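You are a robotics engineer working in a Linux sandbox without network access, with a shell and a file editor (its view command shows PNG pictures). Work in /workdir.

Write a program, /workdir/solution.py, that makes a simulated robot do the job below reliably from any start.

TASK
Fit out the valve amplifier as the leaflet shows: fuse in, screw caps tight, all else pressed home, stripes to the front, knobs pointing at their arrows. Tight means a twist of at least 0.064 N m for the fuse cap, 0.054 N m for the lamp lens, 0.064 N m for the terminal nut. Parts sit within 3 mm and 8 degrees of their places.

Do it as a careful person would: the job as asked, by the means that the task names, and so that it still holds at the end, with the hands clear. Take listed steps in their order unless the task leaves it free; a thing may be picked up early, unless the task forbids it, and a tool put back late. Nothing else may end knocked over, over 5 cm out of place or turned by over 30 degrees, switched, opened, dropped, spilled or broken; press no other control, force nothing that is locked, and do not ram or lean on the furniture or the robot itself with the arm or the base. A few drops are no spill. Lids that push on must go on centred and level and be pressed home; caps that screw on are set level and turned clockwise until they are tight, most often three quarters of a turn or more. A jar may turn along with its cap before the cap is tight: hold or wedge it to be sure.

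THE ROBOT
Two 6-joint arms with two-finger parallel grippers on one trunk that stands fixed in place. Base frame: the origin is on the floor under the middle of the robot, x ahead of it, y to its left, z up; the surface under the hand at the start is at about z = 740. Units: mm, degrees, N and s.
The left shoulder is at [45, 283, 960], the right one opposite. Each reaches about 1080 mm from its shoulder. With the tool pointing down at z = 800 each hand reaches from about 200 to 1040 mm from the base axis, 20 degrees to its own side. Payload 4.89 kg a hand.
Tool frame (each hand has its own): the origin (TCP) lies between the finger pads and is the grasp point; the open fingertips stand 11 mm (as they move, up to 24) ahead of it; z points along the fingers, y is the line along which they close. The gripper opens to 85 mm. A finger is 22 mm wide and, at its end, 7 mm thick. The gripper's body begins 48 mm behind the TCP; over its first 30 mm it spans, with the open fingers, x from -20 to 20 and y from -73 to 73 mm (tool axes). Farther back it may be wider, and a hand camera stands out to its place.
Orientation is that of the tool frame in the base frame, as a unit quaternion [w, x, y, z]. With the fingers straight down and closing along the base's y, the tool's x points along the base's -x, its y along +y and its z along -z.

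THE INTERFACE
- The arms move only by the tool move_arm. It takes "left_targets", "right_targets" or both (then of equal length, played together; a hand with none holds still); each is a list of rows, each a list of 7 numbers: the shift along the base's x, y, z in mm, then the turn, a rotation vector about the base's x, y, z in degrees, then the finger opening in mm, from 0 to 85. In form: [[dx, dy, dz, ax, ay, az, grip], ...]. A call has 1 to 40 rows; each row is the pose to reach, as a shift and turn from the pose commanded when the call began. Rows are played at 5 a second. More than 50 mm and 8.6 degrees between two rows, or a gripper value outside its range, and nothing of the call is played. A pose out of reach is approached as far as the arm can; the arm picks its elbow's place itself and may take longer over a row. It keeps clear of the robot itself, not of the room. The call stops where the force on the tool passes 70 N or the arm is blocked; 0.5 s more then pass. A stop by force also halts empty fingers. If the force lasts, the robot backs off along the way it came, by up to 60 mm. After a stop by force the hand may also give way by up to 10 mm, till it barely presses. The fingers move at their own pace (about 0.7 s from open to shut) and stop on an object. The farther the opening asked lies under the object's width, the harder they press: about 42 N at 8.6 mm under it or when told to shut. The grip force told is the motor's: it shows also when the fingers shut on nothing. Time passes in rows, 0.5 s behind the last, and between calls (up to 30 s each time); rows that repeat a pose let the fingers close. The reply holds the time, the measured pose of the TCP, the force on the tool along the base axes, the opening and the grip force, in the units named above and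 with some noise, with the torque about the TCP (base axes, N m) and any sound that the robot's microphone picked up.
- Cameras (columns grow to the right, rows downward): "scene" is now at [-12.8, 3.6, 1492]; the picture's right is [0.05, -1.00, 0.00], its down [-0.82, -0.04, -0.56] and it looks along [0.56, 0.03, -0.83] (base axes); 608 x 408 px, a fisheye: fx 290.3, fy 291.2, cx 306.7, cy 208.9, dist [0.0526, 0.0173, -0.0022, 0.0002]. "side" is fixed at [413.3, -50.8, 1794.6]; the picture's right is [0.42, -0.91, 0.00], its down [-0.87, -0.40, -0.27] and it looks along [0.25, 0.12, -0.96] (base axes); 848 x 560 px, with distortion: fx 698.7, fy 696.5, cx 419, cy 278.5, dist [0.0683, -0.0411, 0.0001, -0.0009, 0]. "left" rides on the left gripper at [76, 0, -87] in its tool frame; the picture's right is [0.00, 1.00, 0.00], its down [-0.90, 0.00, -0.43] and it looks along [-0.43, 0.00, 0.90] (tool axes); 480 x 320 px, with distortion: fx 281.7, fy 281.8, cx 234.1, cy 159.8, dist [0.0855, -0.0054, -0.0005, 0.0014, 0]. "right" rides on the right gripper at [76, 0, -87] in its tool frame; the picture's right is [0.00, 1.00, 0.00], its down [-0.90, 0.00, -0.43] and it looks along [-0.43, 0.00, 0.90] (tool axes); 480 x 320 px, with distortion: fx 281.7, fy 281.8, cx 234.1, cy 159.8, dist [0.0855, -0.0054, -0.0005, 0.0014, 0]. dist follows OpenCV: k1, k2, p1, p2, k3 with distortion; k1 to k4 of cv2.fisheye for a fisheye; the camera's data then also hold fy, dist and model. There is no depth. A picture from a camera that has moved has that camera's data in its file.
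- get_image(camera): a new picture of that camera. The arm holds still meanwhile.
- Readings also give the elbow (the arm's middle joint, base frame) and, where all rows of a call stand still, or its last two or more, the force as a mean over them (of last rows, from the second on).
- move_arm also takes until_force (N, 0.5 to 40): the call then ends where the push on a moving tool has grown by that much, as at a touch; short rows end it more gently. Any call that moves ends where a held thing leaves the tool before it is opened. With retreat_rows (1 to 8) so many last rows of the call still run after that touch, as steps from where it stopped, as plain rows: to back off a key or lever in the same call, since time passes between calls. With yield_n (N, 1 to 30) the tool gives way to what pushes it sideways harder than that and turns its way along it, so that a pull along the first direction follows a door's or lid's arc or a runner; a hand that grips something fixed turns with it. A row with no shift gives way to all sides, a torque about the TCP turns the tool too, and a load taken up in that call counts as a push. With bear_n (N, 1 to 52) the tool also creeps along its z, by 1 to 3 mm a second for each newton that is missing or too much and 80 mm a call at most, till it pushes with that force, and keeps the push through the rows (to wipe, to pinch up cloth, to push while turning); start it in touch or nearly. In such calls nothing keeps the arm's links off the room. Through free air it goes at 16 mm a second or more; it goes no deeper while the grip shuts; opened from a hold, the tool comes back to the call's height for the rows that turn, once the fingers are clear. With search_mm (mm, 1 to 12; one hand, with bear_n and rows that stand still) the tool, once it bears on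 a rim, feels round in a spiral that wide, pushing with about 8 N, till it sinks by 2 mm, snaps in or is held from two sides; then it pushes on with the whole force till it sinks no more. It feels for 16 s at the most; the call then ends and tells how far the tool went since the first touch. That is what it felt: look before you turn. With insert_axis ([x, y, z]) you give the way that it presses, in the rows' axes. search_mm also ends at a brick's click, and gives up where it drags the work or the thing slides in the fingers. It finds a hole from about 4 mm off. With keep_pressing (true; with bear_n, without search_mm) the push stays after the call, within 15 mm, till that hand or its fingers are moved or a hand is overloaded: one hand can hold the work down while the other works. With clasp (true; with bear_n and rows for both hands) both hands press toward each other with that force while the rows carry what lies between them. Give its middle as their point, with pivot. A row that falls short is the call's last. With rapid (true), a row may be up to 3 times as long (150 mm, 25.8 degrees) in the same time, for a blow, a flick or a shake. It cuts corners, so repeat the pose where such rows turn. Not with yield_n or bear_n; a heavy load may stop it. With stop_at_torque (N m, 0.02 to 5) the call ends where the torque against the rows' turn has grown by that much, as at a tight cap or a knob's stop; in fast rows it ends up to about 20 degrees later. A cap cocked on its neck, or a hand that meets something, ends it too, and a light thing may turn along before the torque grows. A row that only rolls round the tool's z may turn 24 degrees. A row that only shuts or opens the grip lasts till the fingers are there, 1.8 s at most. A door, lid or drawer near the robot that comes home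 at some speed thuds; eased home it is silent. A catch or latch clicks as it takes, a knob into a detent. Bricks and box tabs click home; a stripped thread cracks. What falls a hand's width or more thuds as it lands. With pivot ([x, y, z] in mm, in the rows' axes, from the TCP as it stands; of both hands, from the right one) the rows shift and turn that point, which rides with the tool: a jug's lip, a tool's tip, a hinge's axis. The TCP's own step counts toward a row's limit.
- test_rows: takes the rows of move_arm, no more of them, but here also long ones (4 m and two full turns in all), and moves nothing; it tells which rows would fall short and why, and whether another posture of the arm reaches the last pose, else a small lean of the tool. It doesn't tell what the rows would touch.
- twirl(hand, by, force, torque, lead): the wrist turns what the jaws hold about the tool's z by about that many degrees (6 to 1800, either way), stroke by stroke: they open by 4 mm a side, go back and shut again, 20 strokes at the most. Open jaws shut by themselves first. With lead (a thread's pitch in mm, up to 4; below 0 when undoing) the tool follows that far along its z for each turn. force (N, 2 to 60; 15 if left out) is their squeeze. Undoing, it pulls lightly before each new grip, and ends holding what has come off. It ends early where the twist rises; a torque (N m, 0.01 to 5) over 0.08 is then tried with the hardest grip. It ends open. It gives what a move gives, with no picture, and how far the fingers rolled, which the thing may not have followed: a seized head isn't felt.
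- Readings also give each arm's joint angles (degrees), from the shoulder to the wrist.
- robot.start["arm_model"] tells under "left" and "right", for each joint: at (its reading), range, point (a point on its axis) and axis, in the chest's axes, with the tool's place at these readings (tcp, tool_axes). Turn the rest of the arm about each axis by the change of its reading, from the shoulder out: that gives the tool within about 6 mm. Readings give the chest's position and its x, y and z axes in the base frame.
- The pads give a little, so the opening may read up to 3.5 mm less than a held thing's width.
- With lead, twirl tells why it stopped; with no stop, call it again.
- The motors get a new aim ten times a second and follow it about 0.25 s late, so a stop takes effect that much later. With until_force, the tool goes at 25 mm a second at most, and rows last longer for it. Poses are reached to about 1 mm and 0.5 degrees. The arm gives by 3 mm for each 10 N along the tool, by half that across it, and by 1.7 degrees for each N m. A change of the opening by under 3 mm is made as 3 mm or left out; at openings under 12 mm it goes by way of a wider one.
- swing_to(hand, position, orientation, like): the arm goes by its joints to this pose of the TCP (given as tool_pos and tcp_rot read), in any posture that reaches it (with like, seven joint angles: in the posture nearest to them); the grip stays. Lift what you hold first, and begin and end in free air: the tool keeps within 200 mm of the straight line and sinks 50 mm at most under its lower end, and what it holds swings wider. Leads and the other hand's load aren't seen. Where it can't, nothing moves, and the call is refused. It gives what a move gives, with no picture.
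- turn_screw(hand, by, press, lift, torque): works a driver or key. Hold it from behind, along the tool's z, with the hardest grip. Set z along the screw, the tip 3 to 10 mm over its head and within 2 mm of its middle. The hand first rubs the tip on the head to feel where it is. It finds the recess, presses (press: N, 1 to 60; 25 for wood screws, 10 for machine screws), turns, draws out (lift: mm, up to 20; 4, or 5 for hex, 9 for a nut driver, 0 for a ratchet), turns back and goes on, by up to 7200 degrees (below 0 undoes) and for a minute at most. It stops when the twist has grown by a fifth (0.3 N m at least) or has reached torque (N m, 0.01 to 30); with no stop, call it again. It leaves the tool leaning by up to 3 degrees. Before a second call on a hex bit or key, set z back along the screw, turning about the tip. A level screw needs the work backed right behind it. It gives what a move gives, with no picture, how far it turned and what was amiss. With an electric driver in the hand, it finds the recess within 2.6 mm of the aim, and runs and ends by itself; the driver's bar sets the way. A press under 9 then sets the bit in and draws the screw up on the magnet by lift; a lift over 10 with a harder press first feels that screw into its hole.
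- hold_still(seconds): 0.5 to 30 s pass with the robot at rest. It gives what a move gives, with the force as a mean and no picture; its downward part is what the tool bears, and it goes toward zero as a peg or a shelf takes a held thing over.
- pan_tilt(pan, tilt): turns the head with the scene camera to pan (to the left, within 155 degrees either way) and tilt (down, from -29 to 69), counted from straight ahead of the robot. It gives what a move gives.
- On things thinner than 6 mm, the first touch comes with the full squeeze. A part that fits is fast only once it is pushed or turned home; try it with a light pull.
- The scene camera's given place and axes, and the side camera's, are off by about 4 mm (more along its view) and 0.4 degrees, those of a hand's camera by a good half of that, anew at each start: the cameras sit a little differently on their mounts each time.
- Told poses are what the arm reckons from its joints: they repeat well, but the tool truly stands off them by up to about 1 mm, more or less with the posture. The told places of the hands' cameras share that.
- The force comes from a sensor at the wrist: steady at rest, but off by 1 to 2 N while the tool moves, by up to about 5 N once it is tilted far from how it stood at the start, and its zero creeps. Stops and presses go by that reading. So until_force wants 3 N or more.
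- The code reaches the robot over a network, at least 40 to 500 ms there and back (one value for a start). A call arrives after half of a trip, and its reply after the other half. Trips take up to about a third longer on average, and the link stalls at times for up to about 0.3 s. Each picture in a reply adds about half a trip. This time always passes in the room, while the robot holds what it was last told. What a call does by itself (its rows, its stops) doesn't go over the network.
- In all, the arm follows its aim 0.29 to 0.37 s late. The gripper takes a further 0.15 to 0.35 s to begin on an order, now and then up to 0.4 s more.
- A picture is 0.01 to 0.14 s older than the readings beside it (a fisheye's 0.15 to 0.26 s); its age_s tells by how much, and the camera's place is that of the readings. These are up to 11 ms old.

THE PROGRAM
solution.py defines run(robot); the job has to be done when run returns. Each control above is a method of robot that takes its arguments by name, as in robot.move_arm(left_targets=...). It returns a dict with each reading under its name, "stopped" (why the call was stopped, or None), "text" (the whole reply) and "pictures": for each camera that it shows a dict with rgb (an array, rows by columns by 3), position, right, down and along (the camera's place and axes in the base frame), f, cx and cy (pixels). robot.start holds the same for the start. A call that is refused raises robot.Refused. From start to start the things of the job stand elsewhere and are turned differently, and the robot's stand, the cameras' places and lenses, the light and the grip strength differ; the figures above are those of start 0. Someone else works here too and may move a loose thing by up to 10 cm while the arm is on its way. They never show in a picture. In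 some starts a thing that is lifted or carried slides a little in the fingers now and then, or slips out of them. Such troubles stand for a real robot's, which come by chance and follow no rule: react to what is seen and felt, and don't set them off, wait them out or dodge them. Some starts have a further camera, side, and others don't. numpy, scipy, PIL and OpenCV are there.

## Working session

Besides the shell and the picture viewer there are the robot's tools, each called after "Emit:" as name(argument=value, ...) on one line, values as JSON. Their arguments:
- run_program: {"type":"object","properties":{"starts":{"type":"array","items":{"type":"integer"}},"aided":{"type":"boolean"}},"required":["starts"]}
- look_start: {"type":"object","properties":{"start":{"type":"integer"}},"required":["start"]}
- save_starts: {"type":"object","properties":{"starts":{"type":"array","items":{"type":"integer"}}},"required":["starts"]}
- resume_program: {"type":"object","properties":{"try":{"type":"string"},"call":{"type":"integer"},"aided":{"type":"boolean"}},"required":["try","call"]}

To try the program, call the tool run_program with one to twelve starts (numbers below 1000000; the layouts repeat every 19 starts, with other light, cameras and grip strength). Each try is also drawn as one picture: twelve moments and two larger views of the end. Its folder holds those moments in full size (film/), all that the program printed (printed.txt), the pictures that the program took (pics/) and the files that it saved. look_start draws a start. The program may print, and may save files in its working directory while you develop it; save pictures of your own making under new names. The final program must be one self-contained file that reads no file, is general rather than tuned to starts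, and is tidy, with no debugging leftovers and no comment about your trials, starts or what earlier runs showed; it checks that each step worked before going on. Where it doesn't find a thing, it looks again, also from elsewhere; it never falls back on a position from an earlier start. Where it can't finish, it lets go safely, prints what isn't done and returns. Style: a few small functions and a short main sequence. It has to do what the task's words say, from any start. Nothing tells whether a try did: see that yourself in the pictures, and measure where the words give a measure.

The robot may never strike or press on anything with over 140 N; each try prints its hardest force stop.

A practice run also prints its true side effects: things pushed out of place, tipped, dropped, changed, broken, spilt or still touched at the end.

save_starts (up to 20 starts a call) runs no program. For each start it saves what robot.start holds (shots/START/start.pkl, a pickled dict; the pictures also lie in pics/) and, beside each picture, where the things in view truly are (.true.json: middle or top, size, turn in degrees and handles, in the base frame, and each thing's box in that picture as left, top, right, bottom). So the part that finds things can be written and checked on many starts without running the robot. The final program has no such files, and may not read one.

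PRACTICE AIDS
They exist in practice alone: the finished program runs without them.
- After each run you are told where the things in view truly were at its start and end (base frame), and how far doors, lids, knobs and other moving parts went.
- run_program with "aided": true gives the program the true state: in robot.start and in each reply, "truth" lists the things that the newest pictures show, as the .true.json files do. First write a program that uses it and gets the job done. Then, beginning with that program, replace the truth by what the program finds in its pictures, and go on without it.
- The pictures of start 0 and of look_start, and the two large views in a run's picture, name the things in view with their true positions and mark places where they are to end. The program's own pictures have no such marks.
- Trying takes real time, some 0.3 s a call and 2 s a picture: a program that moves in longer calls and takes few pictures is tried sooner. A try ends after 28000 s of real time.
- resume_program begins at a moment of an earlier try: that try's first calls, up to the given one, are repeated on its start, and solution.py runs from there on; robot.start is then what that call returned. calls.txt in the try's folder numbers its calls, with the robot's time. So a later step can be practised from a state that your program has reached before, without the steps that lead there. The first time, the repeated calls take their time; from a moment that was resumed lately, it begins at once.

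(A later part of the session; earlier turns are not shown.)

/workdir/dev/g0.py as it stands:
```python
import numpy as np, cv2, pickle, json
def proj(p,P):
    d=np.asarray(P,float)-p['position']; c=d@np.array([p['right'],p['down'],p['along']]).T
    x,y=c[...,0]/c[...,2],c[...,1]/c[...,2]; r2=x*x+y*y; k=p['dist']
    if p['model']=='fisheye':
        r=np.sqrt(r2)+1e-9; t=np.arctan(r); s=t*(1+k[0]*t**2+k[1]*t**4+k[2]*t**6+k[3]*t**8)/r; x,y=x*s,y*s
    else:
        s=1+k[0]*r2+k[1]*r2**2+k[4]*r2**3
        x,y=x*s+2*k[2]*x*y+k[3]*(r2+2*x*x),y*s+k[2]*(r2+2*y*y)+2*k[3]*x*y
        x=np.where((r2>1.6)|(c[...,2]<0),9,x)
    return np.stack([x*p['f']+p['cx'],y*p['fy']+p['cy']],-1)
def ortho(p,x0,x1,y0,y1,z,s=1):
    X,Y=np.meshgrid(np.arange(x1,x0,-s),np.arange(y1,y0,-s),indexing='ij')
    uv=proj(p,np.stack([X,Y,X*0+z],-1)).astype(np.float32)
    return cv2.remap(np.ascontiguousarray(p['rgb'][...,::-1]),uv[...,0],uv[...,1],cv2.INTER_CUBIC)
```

View /workdir/pics/a.png

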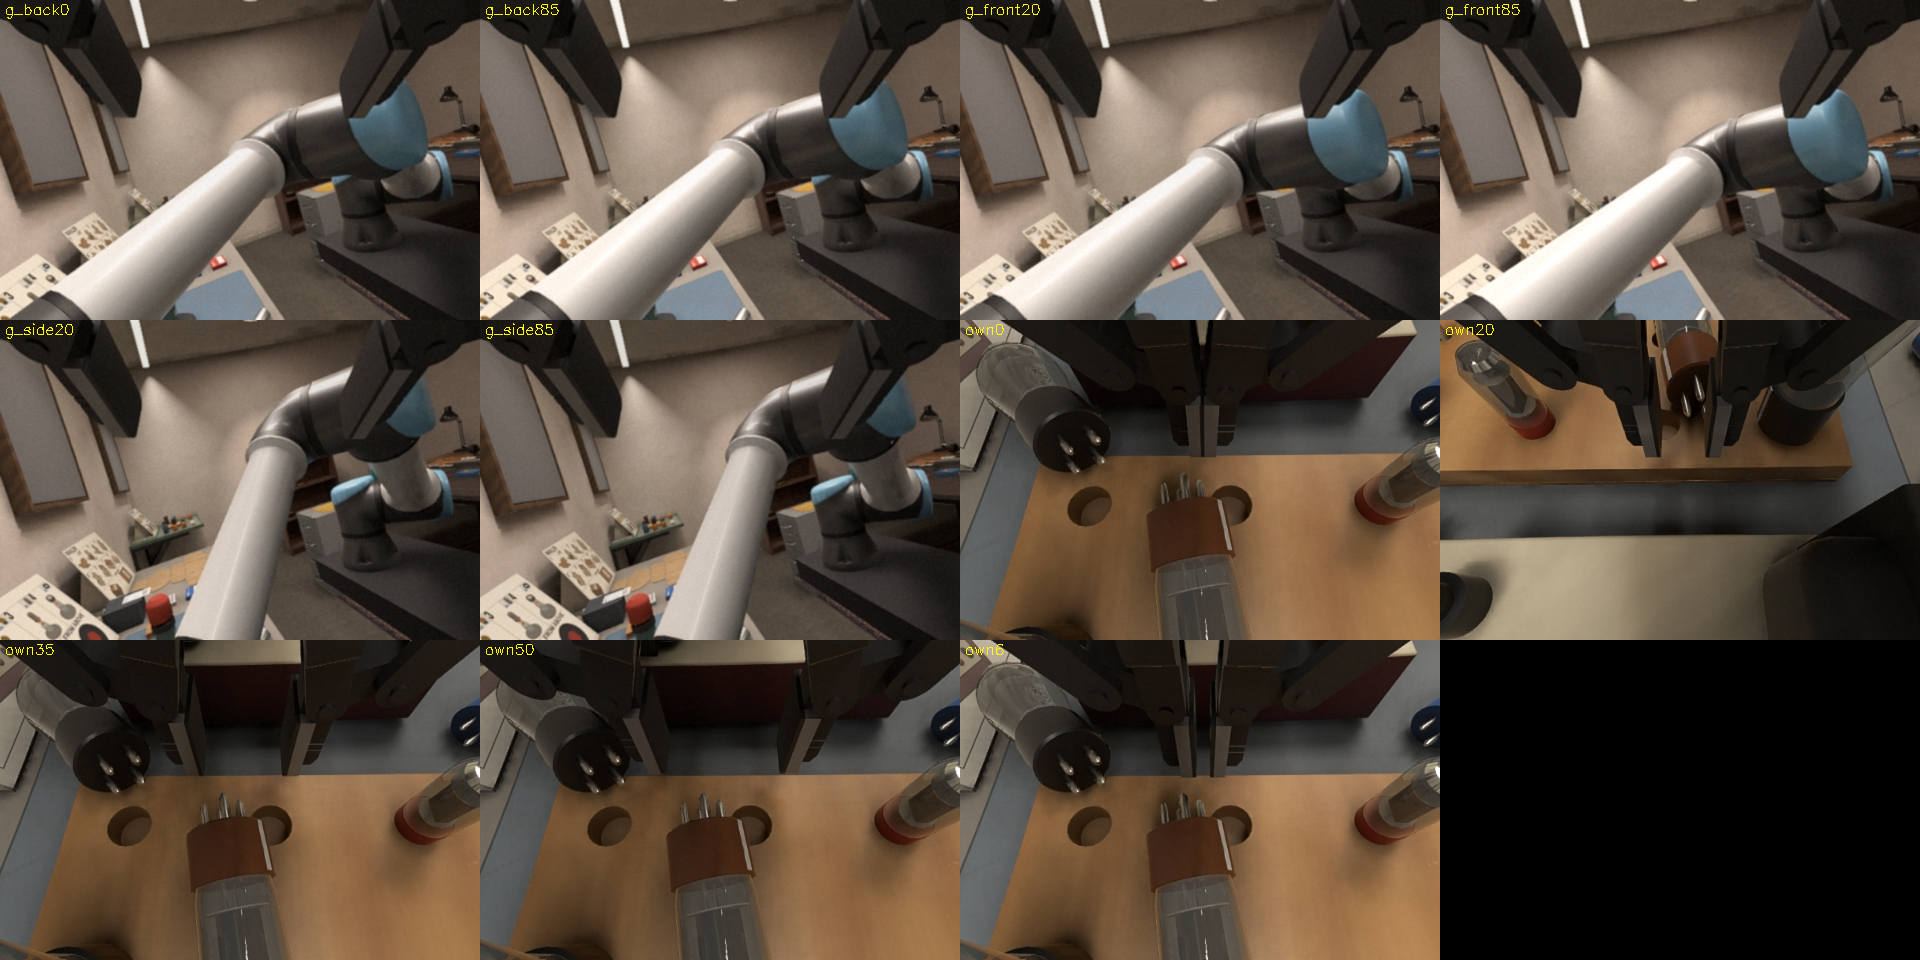

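```bash
cd /workdir; python3 - <<'E'
import sys; sys.path.insert(0,'dev')
from g0 import *
import glob,os
from scipy.spatial.transform import Rotation as Rot
fs='r_v_0 r_v_60 r_v_120 r_v_180 r_v_90 r_v_30 r_v_-30 r_v_-90 r_v_-120 r_v_-60 r_l_0 r_l_90 r_l_180 r_l_90.1 r_l_-90 r_m_0 l_v_0 l_v_60 l_v_120 l_v_30 l_v_-30 l_v_-90 l_v_-180 l_v_-120 l_v_-60 l_l_0 l_l_90 l_l_0.1 l_l_-90 l_l_-180 l_l_-90.1 g_side85'.split()
for f in fs:
    p=pickle.load(open(f'runs/007_start1/{f}.pkl','rb'))
    print(f,(p['tcp']-p['cp']).round(1),Rot.from_matrix(p['R']@p['cR'].T).as_rotvec(degrees=True).round(1),((p['position']-p['tcp'])@p['R']).round(1))
print(p['text'])
E
```

```text
r_v_0 [-0.1  0.4 -0.3] [ 0.  -0.1  0.1] [ 75.2   0.6 -86.8]
r_v_60 [0.  0.3 0. ] [ 0.1 -0.1  0. ] [ 75.   -0.1 -86.8]
r_v_120 [0.  0.4 0.1] [ 0.   0.  -0.1] [ 75.3  -0.5 -86.6]
r_v_180 [0.2 0.5 0.1] [-0.2  0.   0.1] [ 76.   -0.5 -86.6]
r_v_90 [0.2 0.5 0.3] [ 0.2 -0.   0. ] [ 75.   -0.2 -86.8]
r_v_30 [0.1 0.5 0.3] [ 0.1 -0.2 -0.1] [ 75.    0.5 -87. ]
r_v_-30 [ 0.3  0.  -0.3] [-0.2 -0.2  0.1] [ 75.7   0.5 -86.7]
r_v_-90 [ 0.4  0.1 -0.2] [-0.2 -0.   0.2] [ 76.3   0.1 -86.8]
r_v_-120 [ 0.4  0.1 -0.1] [-0.1  0.1 -0.1] [ 76.2  -0.1 -86.8]
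r_v_-60 [0.3 0.2 0.1] [-0.2 -0.1  0.1] [ 75.8   0.5 -87. ]
r_l_0 [ 0.2  0.5 -0.3] [-0.   0.1 -0.1] [ 75.1   0.5 -87. ]
r_l_90 [-0.2 -0.4 -0.1] [-0.1  0.1  0.2] [ 75.   -0.3 -87.1]
r_l_180 [-0.4 -0.3  0. ] [ 0.2 -0.3  0. ] [ 76.1  -0.7 -86.8]
r_l_90.1 [ 0.6 -0.3 -0.5] [ 0.  -0.1 -0. ] [ 75.2  -0.3 -87.4]
r_l_-90 [-0.6  0.7  0.2] [  0.1   0.  -65.8] [ 76.   -0.4 -86.9]
r_m_0 [-1.   2.   0.1] [  78.3    5.8 -135.2] [ 76.   -0.6 -86.6]
l_v_0 [0. 0. 0.] [0. 0. 0.] [ 73.7  -0.8 -85.8]
l_v_60 [0. 0. 0.] [0. 0. 0.] [ 75.5  -0.9 -87.1]
l_v_120 [-15.7  -0.3  72.6] [ -1.4  -8.8 -76.8] [ 75.5  -0.6 -86.6]
l_v_30 [-13.7   1.6  67.5] [ -7.    1.4 -76. ] [ 75.3   0.3 -86.5]
l_v_-30 [-14.    1.3  67.3] [ -2.2   6.5 -76. ] [ 75.5   0.6 -86.8]
l_v_-90 [-5.8  5.1 67.9] [  3.6   5.6 -73.1] [ 75.9   0.2 -86.7]
l_v_-180 [ 0.7  5.6 59. ] [  9.    0.6 -12.5] [ 75.7   0.3 -87.1]
l_v_-120 [-11.5   3.1  69.7] [  4.    4.3 -19.4] [ 75.8   0.5 -86.9]
l_v_-60 [-14.9   6.8  67.4] [ -1.5   6.9 -21.5] [ 75.3  -0.3 -86.9]
l_l_0 [-15.1   1.4  67. ] [-12.9   1.6 -16.7] [ 75.1  -0.  -86.8]
l_l_90 [-14.2   0.6  67.7] [ -1.8 -12.8 -16.9] [ 75.2  -0.2 -86.6]
l_l_0.1 [-13.7   1.6  68.3] [-13.2   1.8 -16.7] [ 75.2   0.  -86.7]
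l_l_-90 [-14.4   0.3  67.1] [  1.4  12.9 -16.6] [ 75.5   0.2 -86.7]
l_l_-180 [-0.9  1.9 62.5] [ 14.5   0.1 -10.6] [ 75.6   0.4 -86.7]
l_l_-90.1 [-13.9   0.9  67.6] [  1.7  12.6 -17. ] [ 75.6  -0.  -86.9]
g_side85 [-14.8   0.8  67.3] [  1.7 -15.8 -14.1] [ 76.2   0.1 -86.4]
taken
```

```bash
cd /workdir; cat > dev/ba0.py <<'E'
import sys; sys.path.insert(0,'dev')
from g0 import *
from scipy.spatial.transform import Rotation as Rot
from scipy.optimize import least_squares
from scipy.ndimage import map_coordinates, gaussian_filter
run=sys.argv[1]
fs='r_v_0 r_v_60 r_v_120 r_v_180 r_v_90 r_v_30 r_v_-30 r_v_-90 r_v_-120 r_v_-60 r_l_0 r_l_90 r_l_180'.split()
V=[pickle.load(open(f'{run}/{f}.pkl','rb')) for f in fs]
for v in V: v['g']=gaussian_filter(v['rgb'].astype(float).mean(2),.7)
# u,v,r,polarity(outward brighter=+)
C=np.array([[-87,-1,20,1],[-87,-1,11.5,-1],[87,-1,20,1],[87,-1,11.5,-1],[0,59,18.5,1],[0,59,11.5,-1],[-47,59,15,1],[-47,59,12,-1],[47,59,15,1],[47,59,12,-1]],float)
a=np.radians(np.arange(7,360,15)); ring=np.stack([np.cos(a),np.sin(a),a*0],1)
def cam(v,x):
    R=np.array([v['right'],v['down'],v['along']]).T
    R2=R@Rot.from_rotvec(x[3:6],degrees=True).as_matrix()
    Rt=R@np.array([[0,1,0],[-.9031,0,-.4294],[-.4294,0,.9031]])
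    pos=v['position'] if sys.argv[2]=='a' else v['tcp']+Rt@[75.6,0,-86.8]
    return dict(v,position=pos+Rt@x[:3],right=R2[:,0],down=R2[:,1],along=R2[:,2])
def pts(x,dr=0):
    c=x[7:].reshape(-1,3)
    P=np.concatenate([[u,w,0]+(r+dr)*ring for u,w,r in c])
    return np.stack([640+P[:,1],45-P[:,0],P[:,2]+x[6]],1)
x=np.r_[np.zeros(6),786,C[:,:3].ravel()]
pol=np.repeat(C[:,3],len(a))
for it,w in enumerate([5,4,3,2,2]):
    M=[]
    for v in V:
        c=cam(v,x); uv=proj(c,pts(x)); n=proj(c,pts(x,.2))-uv
        t=np.roll(uv.reshape(len(C),-1,2),1,1)-np.roll(uv.reshape(len(C),-1,2),-1,1); t=t.reshape(-1,2); n2=np.stack([t[:,1],-t[:,0]],1); n2/=np.linalg.norm(n2,axis=1,keepdims=True)+1e-9; n=n2*np.sign((n*n2).sum(1))[:,None]
        s=np.arange(-w-.5,w+.6,.1); q=uv[:,None]+s[None,:,None]*n[:,None]
        pr=map_coordinates(v['g'],[q[...,1],q[...,0]],order=3)
        g=(pr[:,10:]-pr[:,:-10])*pol[:,None]; k=g.argmax(1); d=s[5:-5][k]
        ok=(g.max(1)>12)&(abs(d)<w-.1)&(uv[:,0]>5)&(uv[:,0]<475)&(uv[:,1]>5)&(uv[:,1]<315)
        ok&=~((uv[:,1]>195)&(abs(uv[:,0]-234)>90))
        M.append((uv+d[:,None]*n,n,ok))
    def res(x): return np.concatenate([((proj(cam(v,x),pts(x))-m)*n).sum(1)[ok] for v,(m,n,ok) in zip(V,M)])
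    r=least_squares(res,x,loss='cauchy',f_scale=.3 if it>1 else 1); x=r.x
    print(len(r.fun),np.median(abs(r.fun)).round(3),x[:7].round(2))
print(x[7:].reshape(-1,3).round(2))
# per-view residual shift
for f,v,(m,n,ok) in zip(fs,V,M):
    r=least_squares(lambda d:((proj(cam(v,x),pts(x)+d)-m)*n).sum(1)[ok],np.zeros(3),loss='cauchy',f_scale=.3); print(f,ok.sum(),r.x.round(2),np.median(abs(r.fun)).round(3),end=' | ')
ims=[ortho(cam(v,x),540,740,-115,205,x[6],.2) for v in V]
cv2.imwrite('pics/ortho.png',np.median(np.array(ims),0))
pickle.dump([cam(v,x) for v in V],open(run+'/cal.pkl','wb'))
E
python3 dev/ba0.py runs/007_start20 a; python3 dev/ba0.py runs/007_start20 b;  python3 dev/ba0.py runs/007_start1 b
```

```text
2139 0.222 [-1.1300e+00  1.0000e-02  4.7500e+00 -2.2000e-01  1.4000e-01 -4.9000e-01
  7.8918e+02]
2705 0.128 [-1.5700e+00 -2.1000e-01  5.1000e+00 -1.8000e-01  2.0000e-01 -4.8000e-01
  7.8946e+02]
2670 0.111 [-1.5000e+00 -1.7000e-01  5.0200e+00 -1.8000e-01  1.9000e-01 -4.5000e-01
  7.8934e+02]
2636 0.104 [-1.5000e+00 -1.8000e-01  5.0400e+00 -1.8000e-01  2.0000e-01 -4.5000e-01
  7.8936e+02]
2634 0.102 [-1.5200e+00 -1.8000e-01  5.0300e+00 -1.8000e-01  2.0000e-01 -4.5000e-01
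  7.8937e+02]
[[-89.19  -4.14  19.95]
 [-86.02  -3.64   8.78]
 [ 87.03  -3.01  19.98]
 [ 87.02  -2.93  11.69]
 [ -1.43  57.57  19.03]
 [ -1.45  57.59  11.78]
 [-49.47  57.37  14.96]
 [-49.56  57.28  11.68]
 [ 46.62  57.99  14.97]
 [ 46.6   57.88  11.73]]
r_v_0 228 [-0.02 -0.08 -0.05] 0.087 | r_v_60 209 [-0.02 -0.04 -0.02] 0.062 | r_v_120 189 [ 0.02  0.13 -0.13] 0.077 | r_v_180 214 [-0.09 -0.08 -0.19] 0.085 | r_v_90 183 [0.16 0.02 0.01] 0.074 | r_v_30 201 [ 0.01  0.   -0.1 ] 0.065 | r_v_-30 194 [-0.09  0.08  0.14] 0.077 | r_v_-90 193 [0.01 0.   0.12] 0.067 | r_v_-120 195 [-0.02 -0.02 -0.2 ] 0.073 | r_v_-60 215 [0.15 0.36 0.39] 0.078 | r_l_0 208 [-0.1  -0.14  0.26] 0.076 | r_l_90 211 [-0.16  0.04  0.2 ] 0.065 | r_l_180 194 [ 0.06  0.   -0.08] 0.056 | 2182 0.228 [-8.3000e-01  6.5000e-01  3.8100e+00 -1.9000e-01 -3.0000e-02 -8.0000e-02
  7.8901e+02]
2737 0.101 [-1.1200e+00  4.9000e-01  4.0500e+00 -1.8000e-01  2.0000e-02 -6.0000e-02
  7.8934e+02]
2741 0.098 [-1.2100e+00  5.1000e-01  4.1700e+00 -1.8000e-01  1.0000e-02 -5.0000e-02
  7.8944e+02]
2740 0.1 [-1.1900e+00  5.1000e-01  4.1500e+00 -1.8000e-01  1.0000e-02 -5.0000e-02
  7.8941e+02]
2740 0.1 [-1.2100e+00  5.0000e-01  4.1600e+00 -1.8000e-01  2.0000e-02 -5.0000e-02
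  7.8943e+02]
[[-88.75  -3.07  20.02]
 [-88.66  -2.99  11.73]
 [ 88.15  -3.27  20.06]
 [ 88.15  -3.19  11.73]
 [ -0.18  58.19  19.11]
 [ -0.19  58.22  11.82]
 [-48.4   58.35  15.02]
 [-48.49  58.26  11.72]
 [ 48.05  58.24  15.02]
 [ 48.04  58.14  11.76]]
r_v_0 240 [-0.04  0.01 -0.09] 0.086 | r_v_60 221 [ 0.01  0.06 -0.02] 0.066 | r_v_120 199 [-0.01  0.02 -0.04] 0.085 | r_v_180 226 [-0.04  0.03 -0.02] 0.072 | r_v_90 192 [0.03 0.05 0.  ] 0.064 | r_v_30 206 [ 0.01 -0.02  0.04] 0.06 | r_v_-30 205 [0.02 0.05 0.08] 0.076 | r_v_-90 194 [-0.04  0.09 -0.01] 0.071 | r_v_-120 200 [ 0.06 -0.02 -0.02] 0.087 | r_v_-60 222 [-0.04  0.08  0.13] 0.07 | r_l_0 214 [ 0.01 -0.17  0.3 ] 0.072 | r_l_90 221 [ 0.04 -0.2  -0.17] 0.066 | r_l_180 200 [-0.1  -0.05 -0.23] 0.055 | 2446 0.177 [-3.0000e+00 -8.5000e-01 -2.0000e-02 -2.0000e-02 -7.0000e-02  9.0000e-02
  7.9143e+02]
2784 0.099 [-2.8100e+00 -7.3000e-01  1.9000e-01 -9.0000e-02 -1.0000e-01  2.0000e-02
  7.9144e+02]
2789 0.099 [-2.8500e+00 -7.3000e-01  2.2000e-01 -9.0000e-02 -1.0000e-01  2.0000e-02
  7.9146e+02]
2789 0.1 [-2.8500e+00 -7.2000e-01  2.2000e-01 -9.0000e-02 -1.0000e-01  2.0000e-02
  7.9146e+02]
2789 0.1 [-2.8400e+00 -7.2000e-01  2.2000e-01 -9.0000e-02 -1.0000e-01  2.0000e-02
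  7.9146e+02]
[[-87.64  -2.73  19.85]
 [-87.55  -2.67  11.5 ]
 [ 86.98  -2.92  19.87]
 [ 86.98  -2.85  11.5 ]
 [ -0.22  57.76  18.93]
 [ -0.21  57.76  11.6 ]
 [-47.83  57.92  14.91]
 [-47.9   57.82  11.5 ]
 [ 47.41  57.8   14.91]
 [ 47.4   57.72  11.55]]
r_v_0 240 [-0.03 -0.    0.16] 0.082 | r_v_60 224 [-0.04  0.05  0.15] 0.067 | r_v_120 199 [-0.11  0.08  0.07] 0.067 | r_v_180 226 [ 0.02  0.01 -0.07] 0.061 | r_v_90 197 [ 0.03 -0.01 -0.16] 0.07 | r_v_30 212 [ 0.02 -0.08 -0.15] 0.069 | r_v_-30 213 [0.04 0.02 0.02] 0.058 | r_v_-90 195 [ 0.08  0.02 -0.07] 0.075 | r_v_-120 199 [-0.02  0.01 -0.11] 0.084 | r_v_-60 223 [-0.03  0.01 -0.  ] 0.068 | r_l_0 225 [-0.03 -0.04 -0.02] 0.062 | r_l_90 231 [ 0.14 -0.04 -0.01] 0.061 | r_l_180 205 [-0.1  -0.12  0.05] 0.058 | [ WARN:0@4.841] global loadsave.cpp:1063 imwrite_ Unsupported depth image for selected encoder is fallbacked to CV_8U.
[ WARN:0@3.508] global loadsave.cpp:1063 imwrite_ Unsupported depth image for selected encoder is fallbacked to CV_8U.
[ WARN:0@3.338] global loadsave.cpp:1063 imwrite_ Unsupported depth image for selected encoder is fallbacked to CV_8U.
```

```bash
cd /workdir; python3 - <<'E'
import sys; sys.path.insert(0,'dev')
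from g0 import *
from scipy.spatial.transform import Rotation as Rot
x=np.array([-2.84,-.72,.22,-.09,-.1,.02])
def cam(v):
    R=np.array([v['right'],v['down'],v['along']]).T
    R2=R@Rot.from_rotvec(x[3:6],degrees=True).as_matrix()
    Rt=R@np.array([[0,1,0],[-.9031,0,-.4294],[-.4294,0,.9031]])
    return dict(v,position=v['position']+Rt@x[:3],right=R2[:,0],down=R2[:,1],along=R2[:,2])
def L(n): return cam(pickle.load(open(f'runs/005_start1/{n}.pkl','rb')))
def grid(im,u0,v1,s,step=10):
    for u in range(int(np.ceil(u0/step))*step,int(u0+im.shape[1]*s),step):
        c=int(round((u-u0)/s)); im[:,c]=(im[:,c]*.6+np.array([0,100,0])).clip(0,255); cv2.putText(im,str(u),(c+1,10),0,.33,(0,0,255))
    for v in range(int(v1//step)*step,int(v1-im.shape[0]*s),-step):
        r=int(round((v1-v)/s)); 
        if r<im.shape[0]: im[r]=(im[r]*.6+np.array([0,100,0])).clip(0,255); cv2.putText(im,str(v),(1,r-1),0,.33,(0,0,255))
    return im
s=.17
a=grid(ortho(L('ch_top'),540,740,-115,205,790.5,s),-160,100,s)
# vertical plane through the front row, from the oblique views (chassis turned there)
from scipy.optimize import least_squares
cv2.imwrite('pics/a.png',a)
E
```

```text
(no output)
```

View /workdir/pics/a.png

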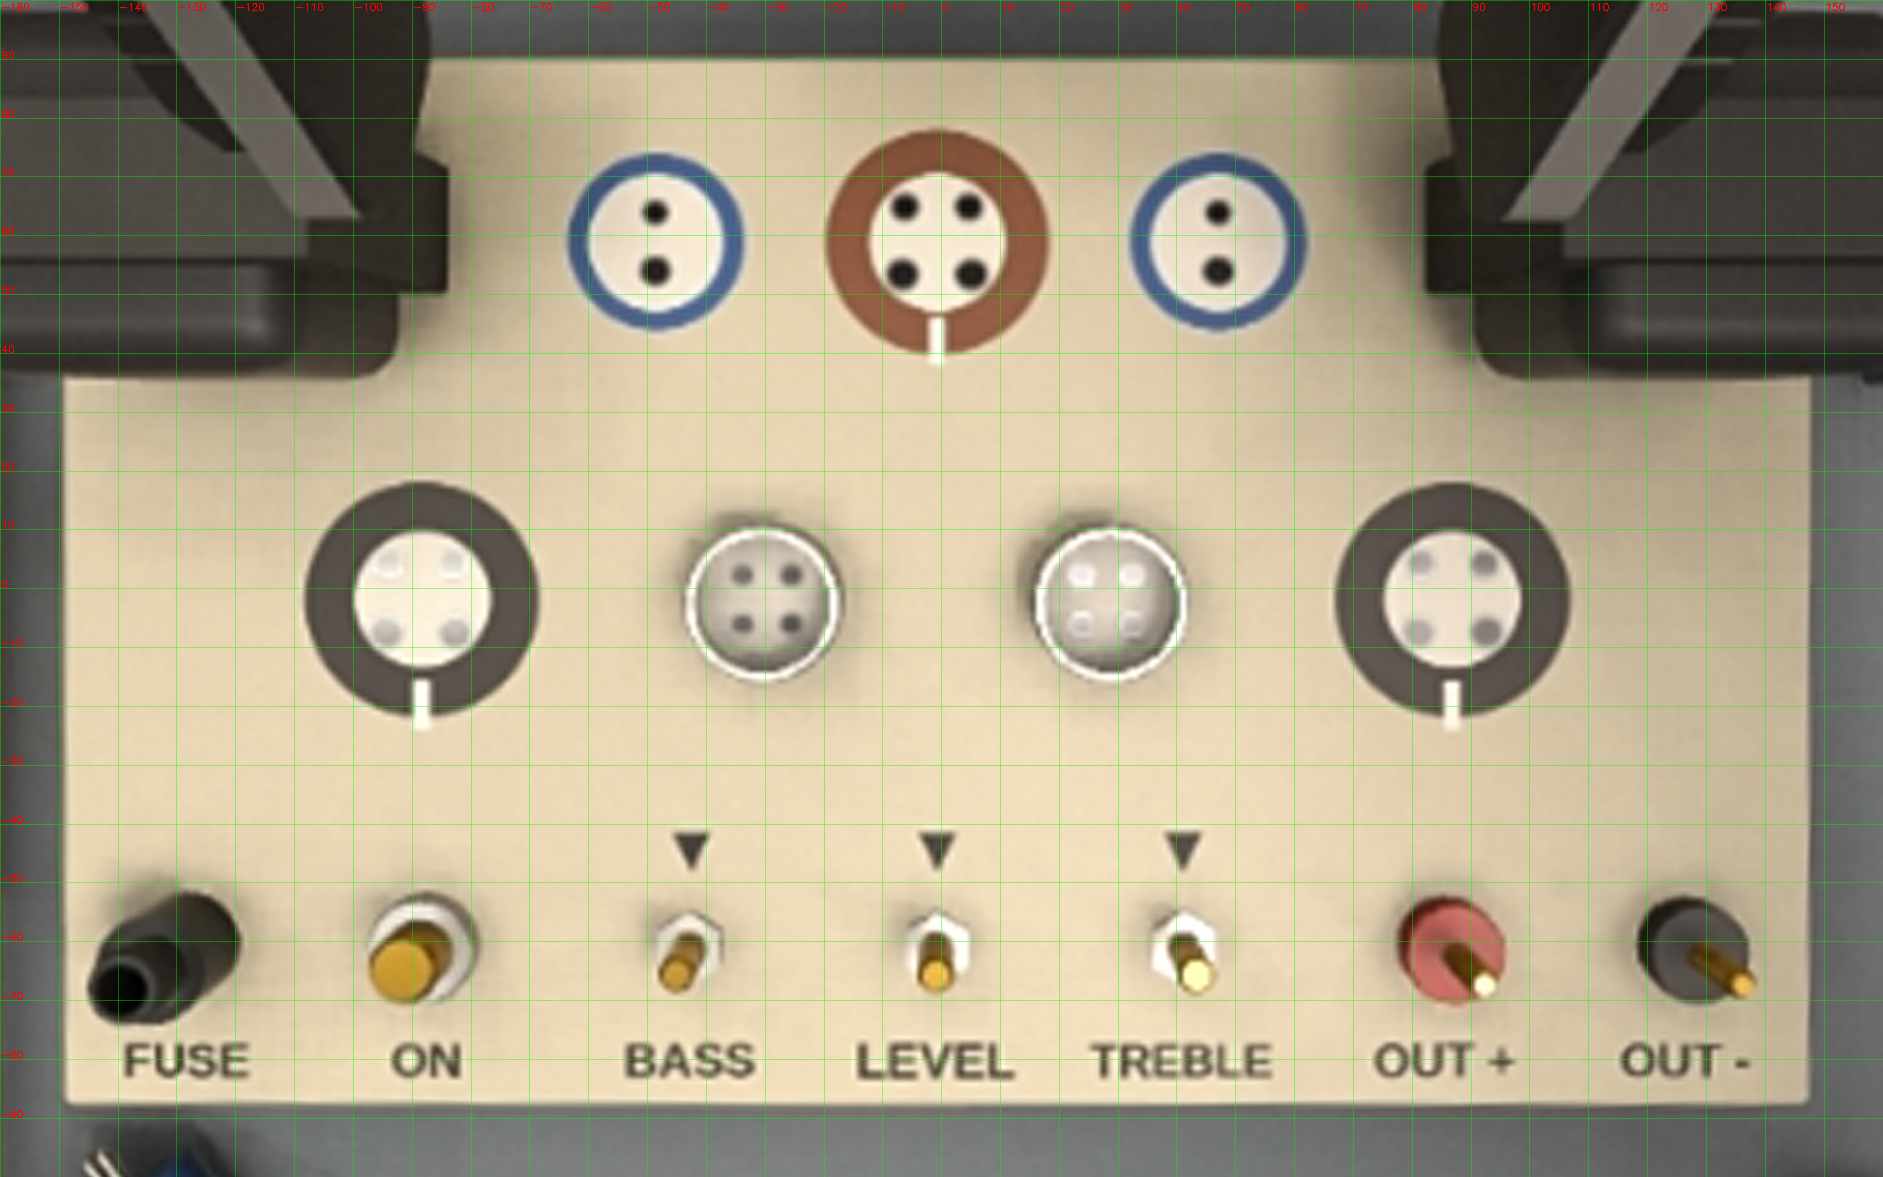

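```bash
cd /workdir; cat > dev/a_core.py <<'E'
"""Fit out the valve amplifier, part by part, in the order of its leaflet.

Lengths are in mm, angles in degrees. A pose is a 4 x 4 matrix in the base frame.
A stance is [x, y, z, heading, lean] of a tool: the heading is the way its camera
faces, and the lean swings the fingers from straight down toward the heading.
"""
from dataclasses import dataclass, field
from itertools import product

import cv2
import numpy as np
from scipy.ndimage import median_filter
from scipy.optimize import least_squares
from scipy.spatial.transform import Rotation

TABLE = 740.0
UP = np.array([0.0, 0.0, 1.0])


class Trouble(Exception):
    """A step went amiss and has to be looked at anew."""


# ---------------------------------------------------------------- geometry

def unit(v):
    return v / (np.linalg.norm(v, axis=-1, keepdims=True) + 1e-12)


def wrap(angle, period=360.0):
    return (angle + period / 2) % period - period / 2


def bearing(v):
    return np.degrees(np.arctan2(v[..., 1], v[..., 0]))


def spoke(angle):
    a = np.radians(angle)
    return np.stack([np.cos(a), np.sin(a), 0 * a], -1)


def pose(place=(0, 0, 0), turn=(0, 0, 0)):
    """The pose with this origin and this rotation vector."""
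    m = np.eye(4)
    m[:3, :3] = Rotation.from_rotvec(np.array(turn, float), degrees=True).as_matrix()
    m[:3, 3] = place
    return m


def upright(place, yaw=0.0):
    return pose(place, (0, 0, yaw))


def inverse(m):
    return np.linalg.inv(m)


def carry(m, points):
    return np.asarray(points, float) @ np.swapaxes(m[..., :3, :3], -1, -2) + (
        m[..., None, :3, 3] if m.ndim > 2 else m[:3, 3])


def turn_between(a, b):
    """The rotation vector that takes the axes of pose a to those of pose b."""
    return Rotation.from_matrix(b[..., :3, :3] @ a[:3, :3].T).as_rotvec(degrees=True)


def tool_pose(stance):
    stance = np.asarray(stance, float)
    ahead, lean = spoke(stance[..., 3]), np.radians(stance[..., 4:])
    m = np.zeros(stance.shape[:-1] + (4, 4))
    m[..., :3, 0] = -ahead * np.cos(lean) - UP * np.sin(lean)
    m[..., :3, 1] = spoke(stance[..., 3] + 90)
    m[..., :3, 2] = ahead * np.sin(lean) - UP * np.cos(lean)
    m[..., :3, 3] = stance[..., :3]
    m[..., 3, 3] = 1
    return m


def stance_of(tool):
    lean = np.degrees(np.arctan2(-tool[2, 0], -tool[2, 2]))
    return np.array([*tool[:3, 3], wrap(bearing(tool[:3, 1]) - 90), lean])


def between(start, end, step, turn):
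    """Evenly spaced stances that follow start and finish with end."""
    way = np.asarray(end, float) - start
    count = max(1, int(np.ceil(max(np.linalg.norm(way[:3]) / step, np.linalg.norm(way[3:]) / turn))))
    return start + np.arange(1, count + 1)[:, None] / count * way
E
cat > dev/exp_survey.py <<'E'
import pickle
CAMERA = np.array([[0, -.9031, -.4294, 75.6], [1, 0, 0, 0], [0, -.4294, .9031, -86.8], [0, 0, 0, 1]])
class Arm:
    def __init__(self, robot, side):
        self.robot, self.side = robot, side
        self.sign = 1 if side == "left" else -1
        self.shoulder = np.array([60, 420 * self.sign, 960.0])
        self.grip = 85.0
        self.read(robot.start)
    def read(self, reply):
        self.reply = reply
        w, x, y, z = reply[self.side + "_tcp_rot"]
        self.tool = pose(reply[self.side + "_tool_pos"], Rotation.from_quat([x, y, z, w]).as_rotvec(degrees=True))
        self.gap = reply[self.side + "_finger_gap"]
    def links(self, tool):
        z = tool[..., :3, 2]
        wrist = tool[..., :3, 3] - 242 * z
        out = wrist - self.shoulder
        plane = bearing(out) + self.sign * np.degrees(np.arcsin(np.minimum(134 / np.hypot(out[..., 0], out[..., 1]), 1)))
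        across = spoke(plane + 90)
        stem = unit(np.cross(z, across))
        root = wrist - 100 * stem + self.sign * 134 * across
        span = np.linalg.norm(root - self.shoulder, axis=-1)
        roll = np.degrees(np.arctan2((tool[..., :3, 1] * stem).sum(-1), -(tool[..., :3, 0] * stem).sum(-1)))
        return span, roll, plane
    def fix(self, st):
        st=np.array(st,float); span,roll,plane=self.links(tool_pose(st)); st[3]=plane-roll+wrap(st[3]-(plane-roll)); return st
    def ok(self, st):
        span,roll,plane=self.links(tool_pose(st)); return (span<812)&(abs(roll)<165)
    def go(self, st, grip=None, hold=0):
        if grip is not None: self.grip=grip
        path=between(self.fix(stance_of(self.tool)),self.fix(st),40,8)
        assert self.ok(path).all(),(st,self.links(tool_pose(path)))
        for i in range(0,len(path),20):
            T=tool_pose(path[i:i+20])
            rows=np.c_[T[:,:3,3]-self.tool[:3,3],turn_between(self.tool,T),np.full(len(T),self.grip)].tolist()
            if i+20>=len(path): rows+=[rows[-1]]*hold
            self.read(self.robot.move_arm(**{self.side+'_targets':rows}))
            assert not self.reply['stopped'],self.reply['stopped']
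        err=np.linalg.norm(self.tool[:3,3]-st[:3]); assert err<4,(err,self.reply['text'])
    def pic(self,name):
        p=self.robot.get_image(camera=self.side)['pictures'][self.side]
        p.update(tool=self.tool,gap=self.gap,side=self.side,joints=self.reply[self.side+'_joint angles'])
        pickle.dump(p,open(name+'.pkl','wb')); return p
def run(robot):
    L,R=Arm(robot,'left'),Arm(robot,'right')
    tr={}
    def add(t):
        for x in t: tr[x['name'],tuple(x['centre'])]=x
    add(robot.start['truth'])
    fuse=[t for t in tr.values() if t['name']=='driver valve']; c=np.mean([t['centre'] for t in fuse],0)
    S=np.array([c[0]+110,c[1]-221]); ch=[t for t in tr.values() if t['name']=='amplifier chassis'][0]['centre']
    park=lambda A:A.go([280,640*A.sign,1080,A.sign*20,0])
    park(L);park(R)
    robot.pan_tilt(pan=0,tilt=50)
    pickle.dump(robot.get_image(camera='scene')['pictures']['scene'],open('scene.pkl','wb'))
    for A,sts in ((L,[(-170,260,0),(-170,60,0),(10,80,-10),(20,300,0),(110,300,-70)]),(R,[(-170,-340,0),(-170,-140,0),(10,-120,10),(10,-340,0),(110,-300,70)])):
        for i,(x,y,h) in enumerate(sts):
            st=np.array([S[0]+x,S[1]+y,1000,h,0.])
            while not A.ok(st): st[:2]+=10*unit(A.shoulder[:2]-st[:2])
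            A.go(st); A.pic(f's_{A.side}{i}')
        out=bearing(np.array(ch)-A.shoulder)
        for i,(h,lean) in enumerate([(130,-25),(90,0),(0,0),(0,20),(-90,0),(-130,-25)]):
            st=np.array([ch[0],ch[1],930,out+h,lean]); st[:3]-=spoke(st[3])*(lean*3+20)
            while not A.ok(st): st[:2]+=10*unit(A.shoulder[:2]-st[:2])
            A.go(st); A.pic(f'c_{A.side}{i}')
        print(A.side,A.links(A.tool),A.reply[A.side+'_joint angles'])
        A.go([550,A.sign*150,1050,0,0]); park(A)
E
cat dev/a_core.py dev/exp_survey.py > solution.py
```

```text
(no output)
```

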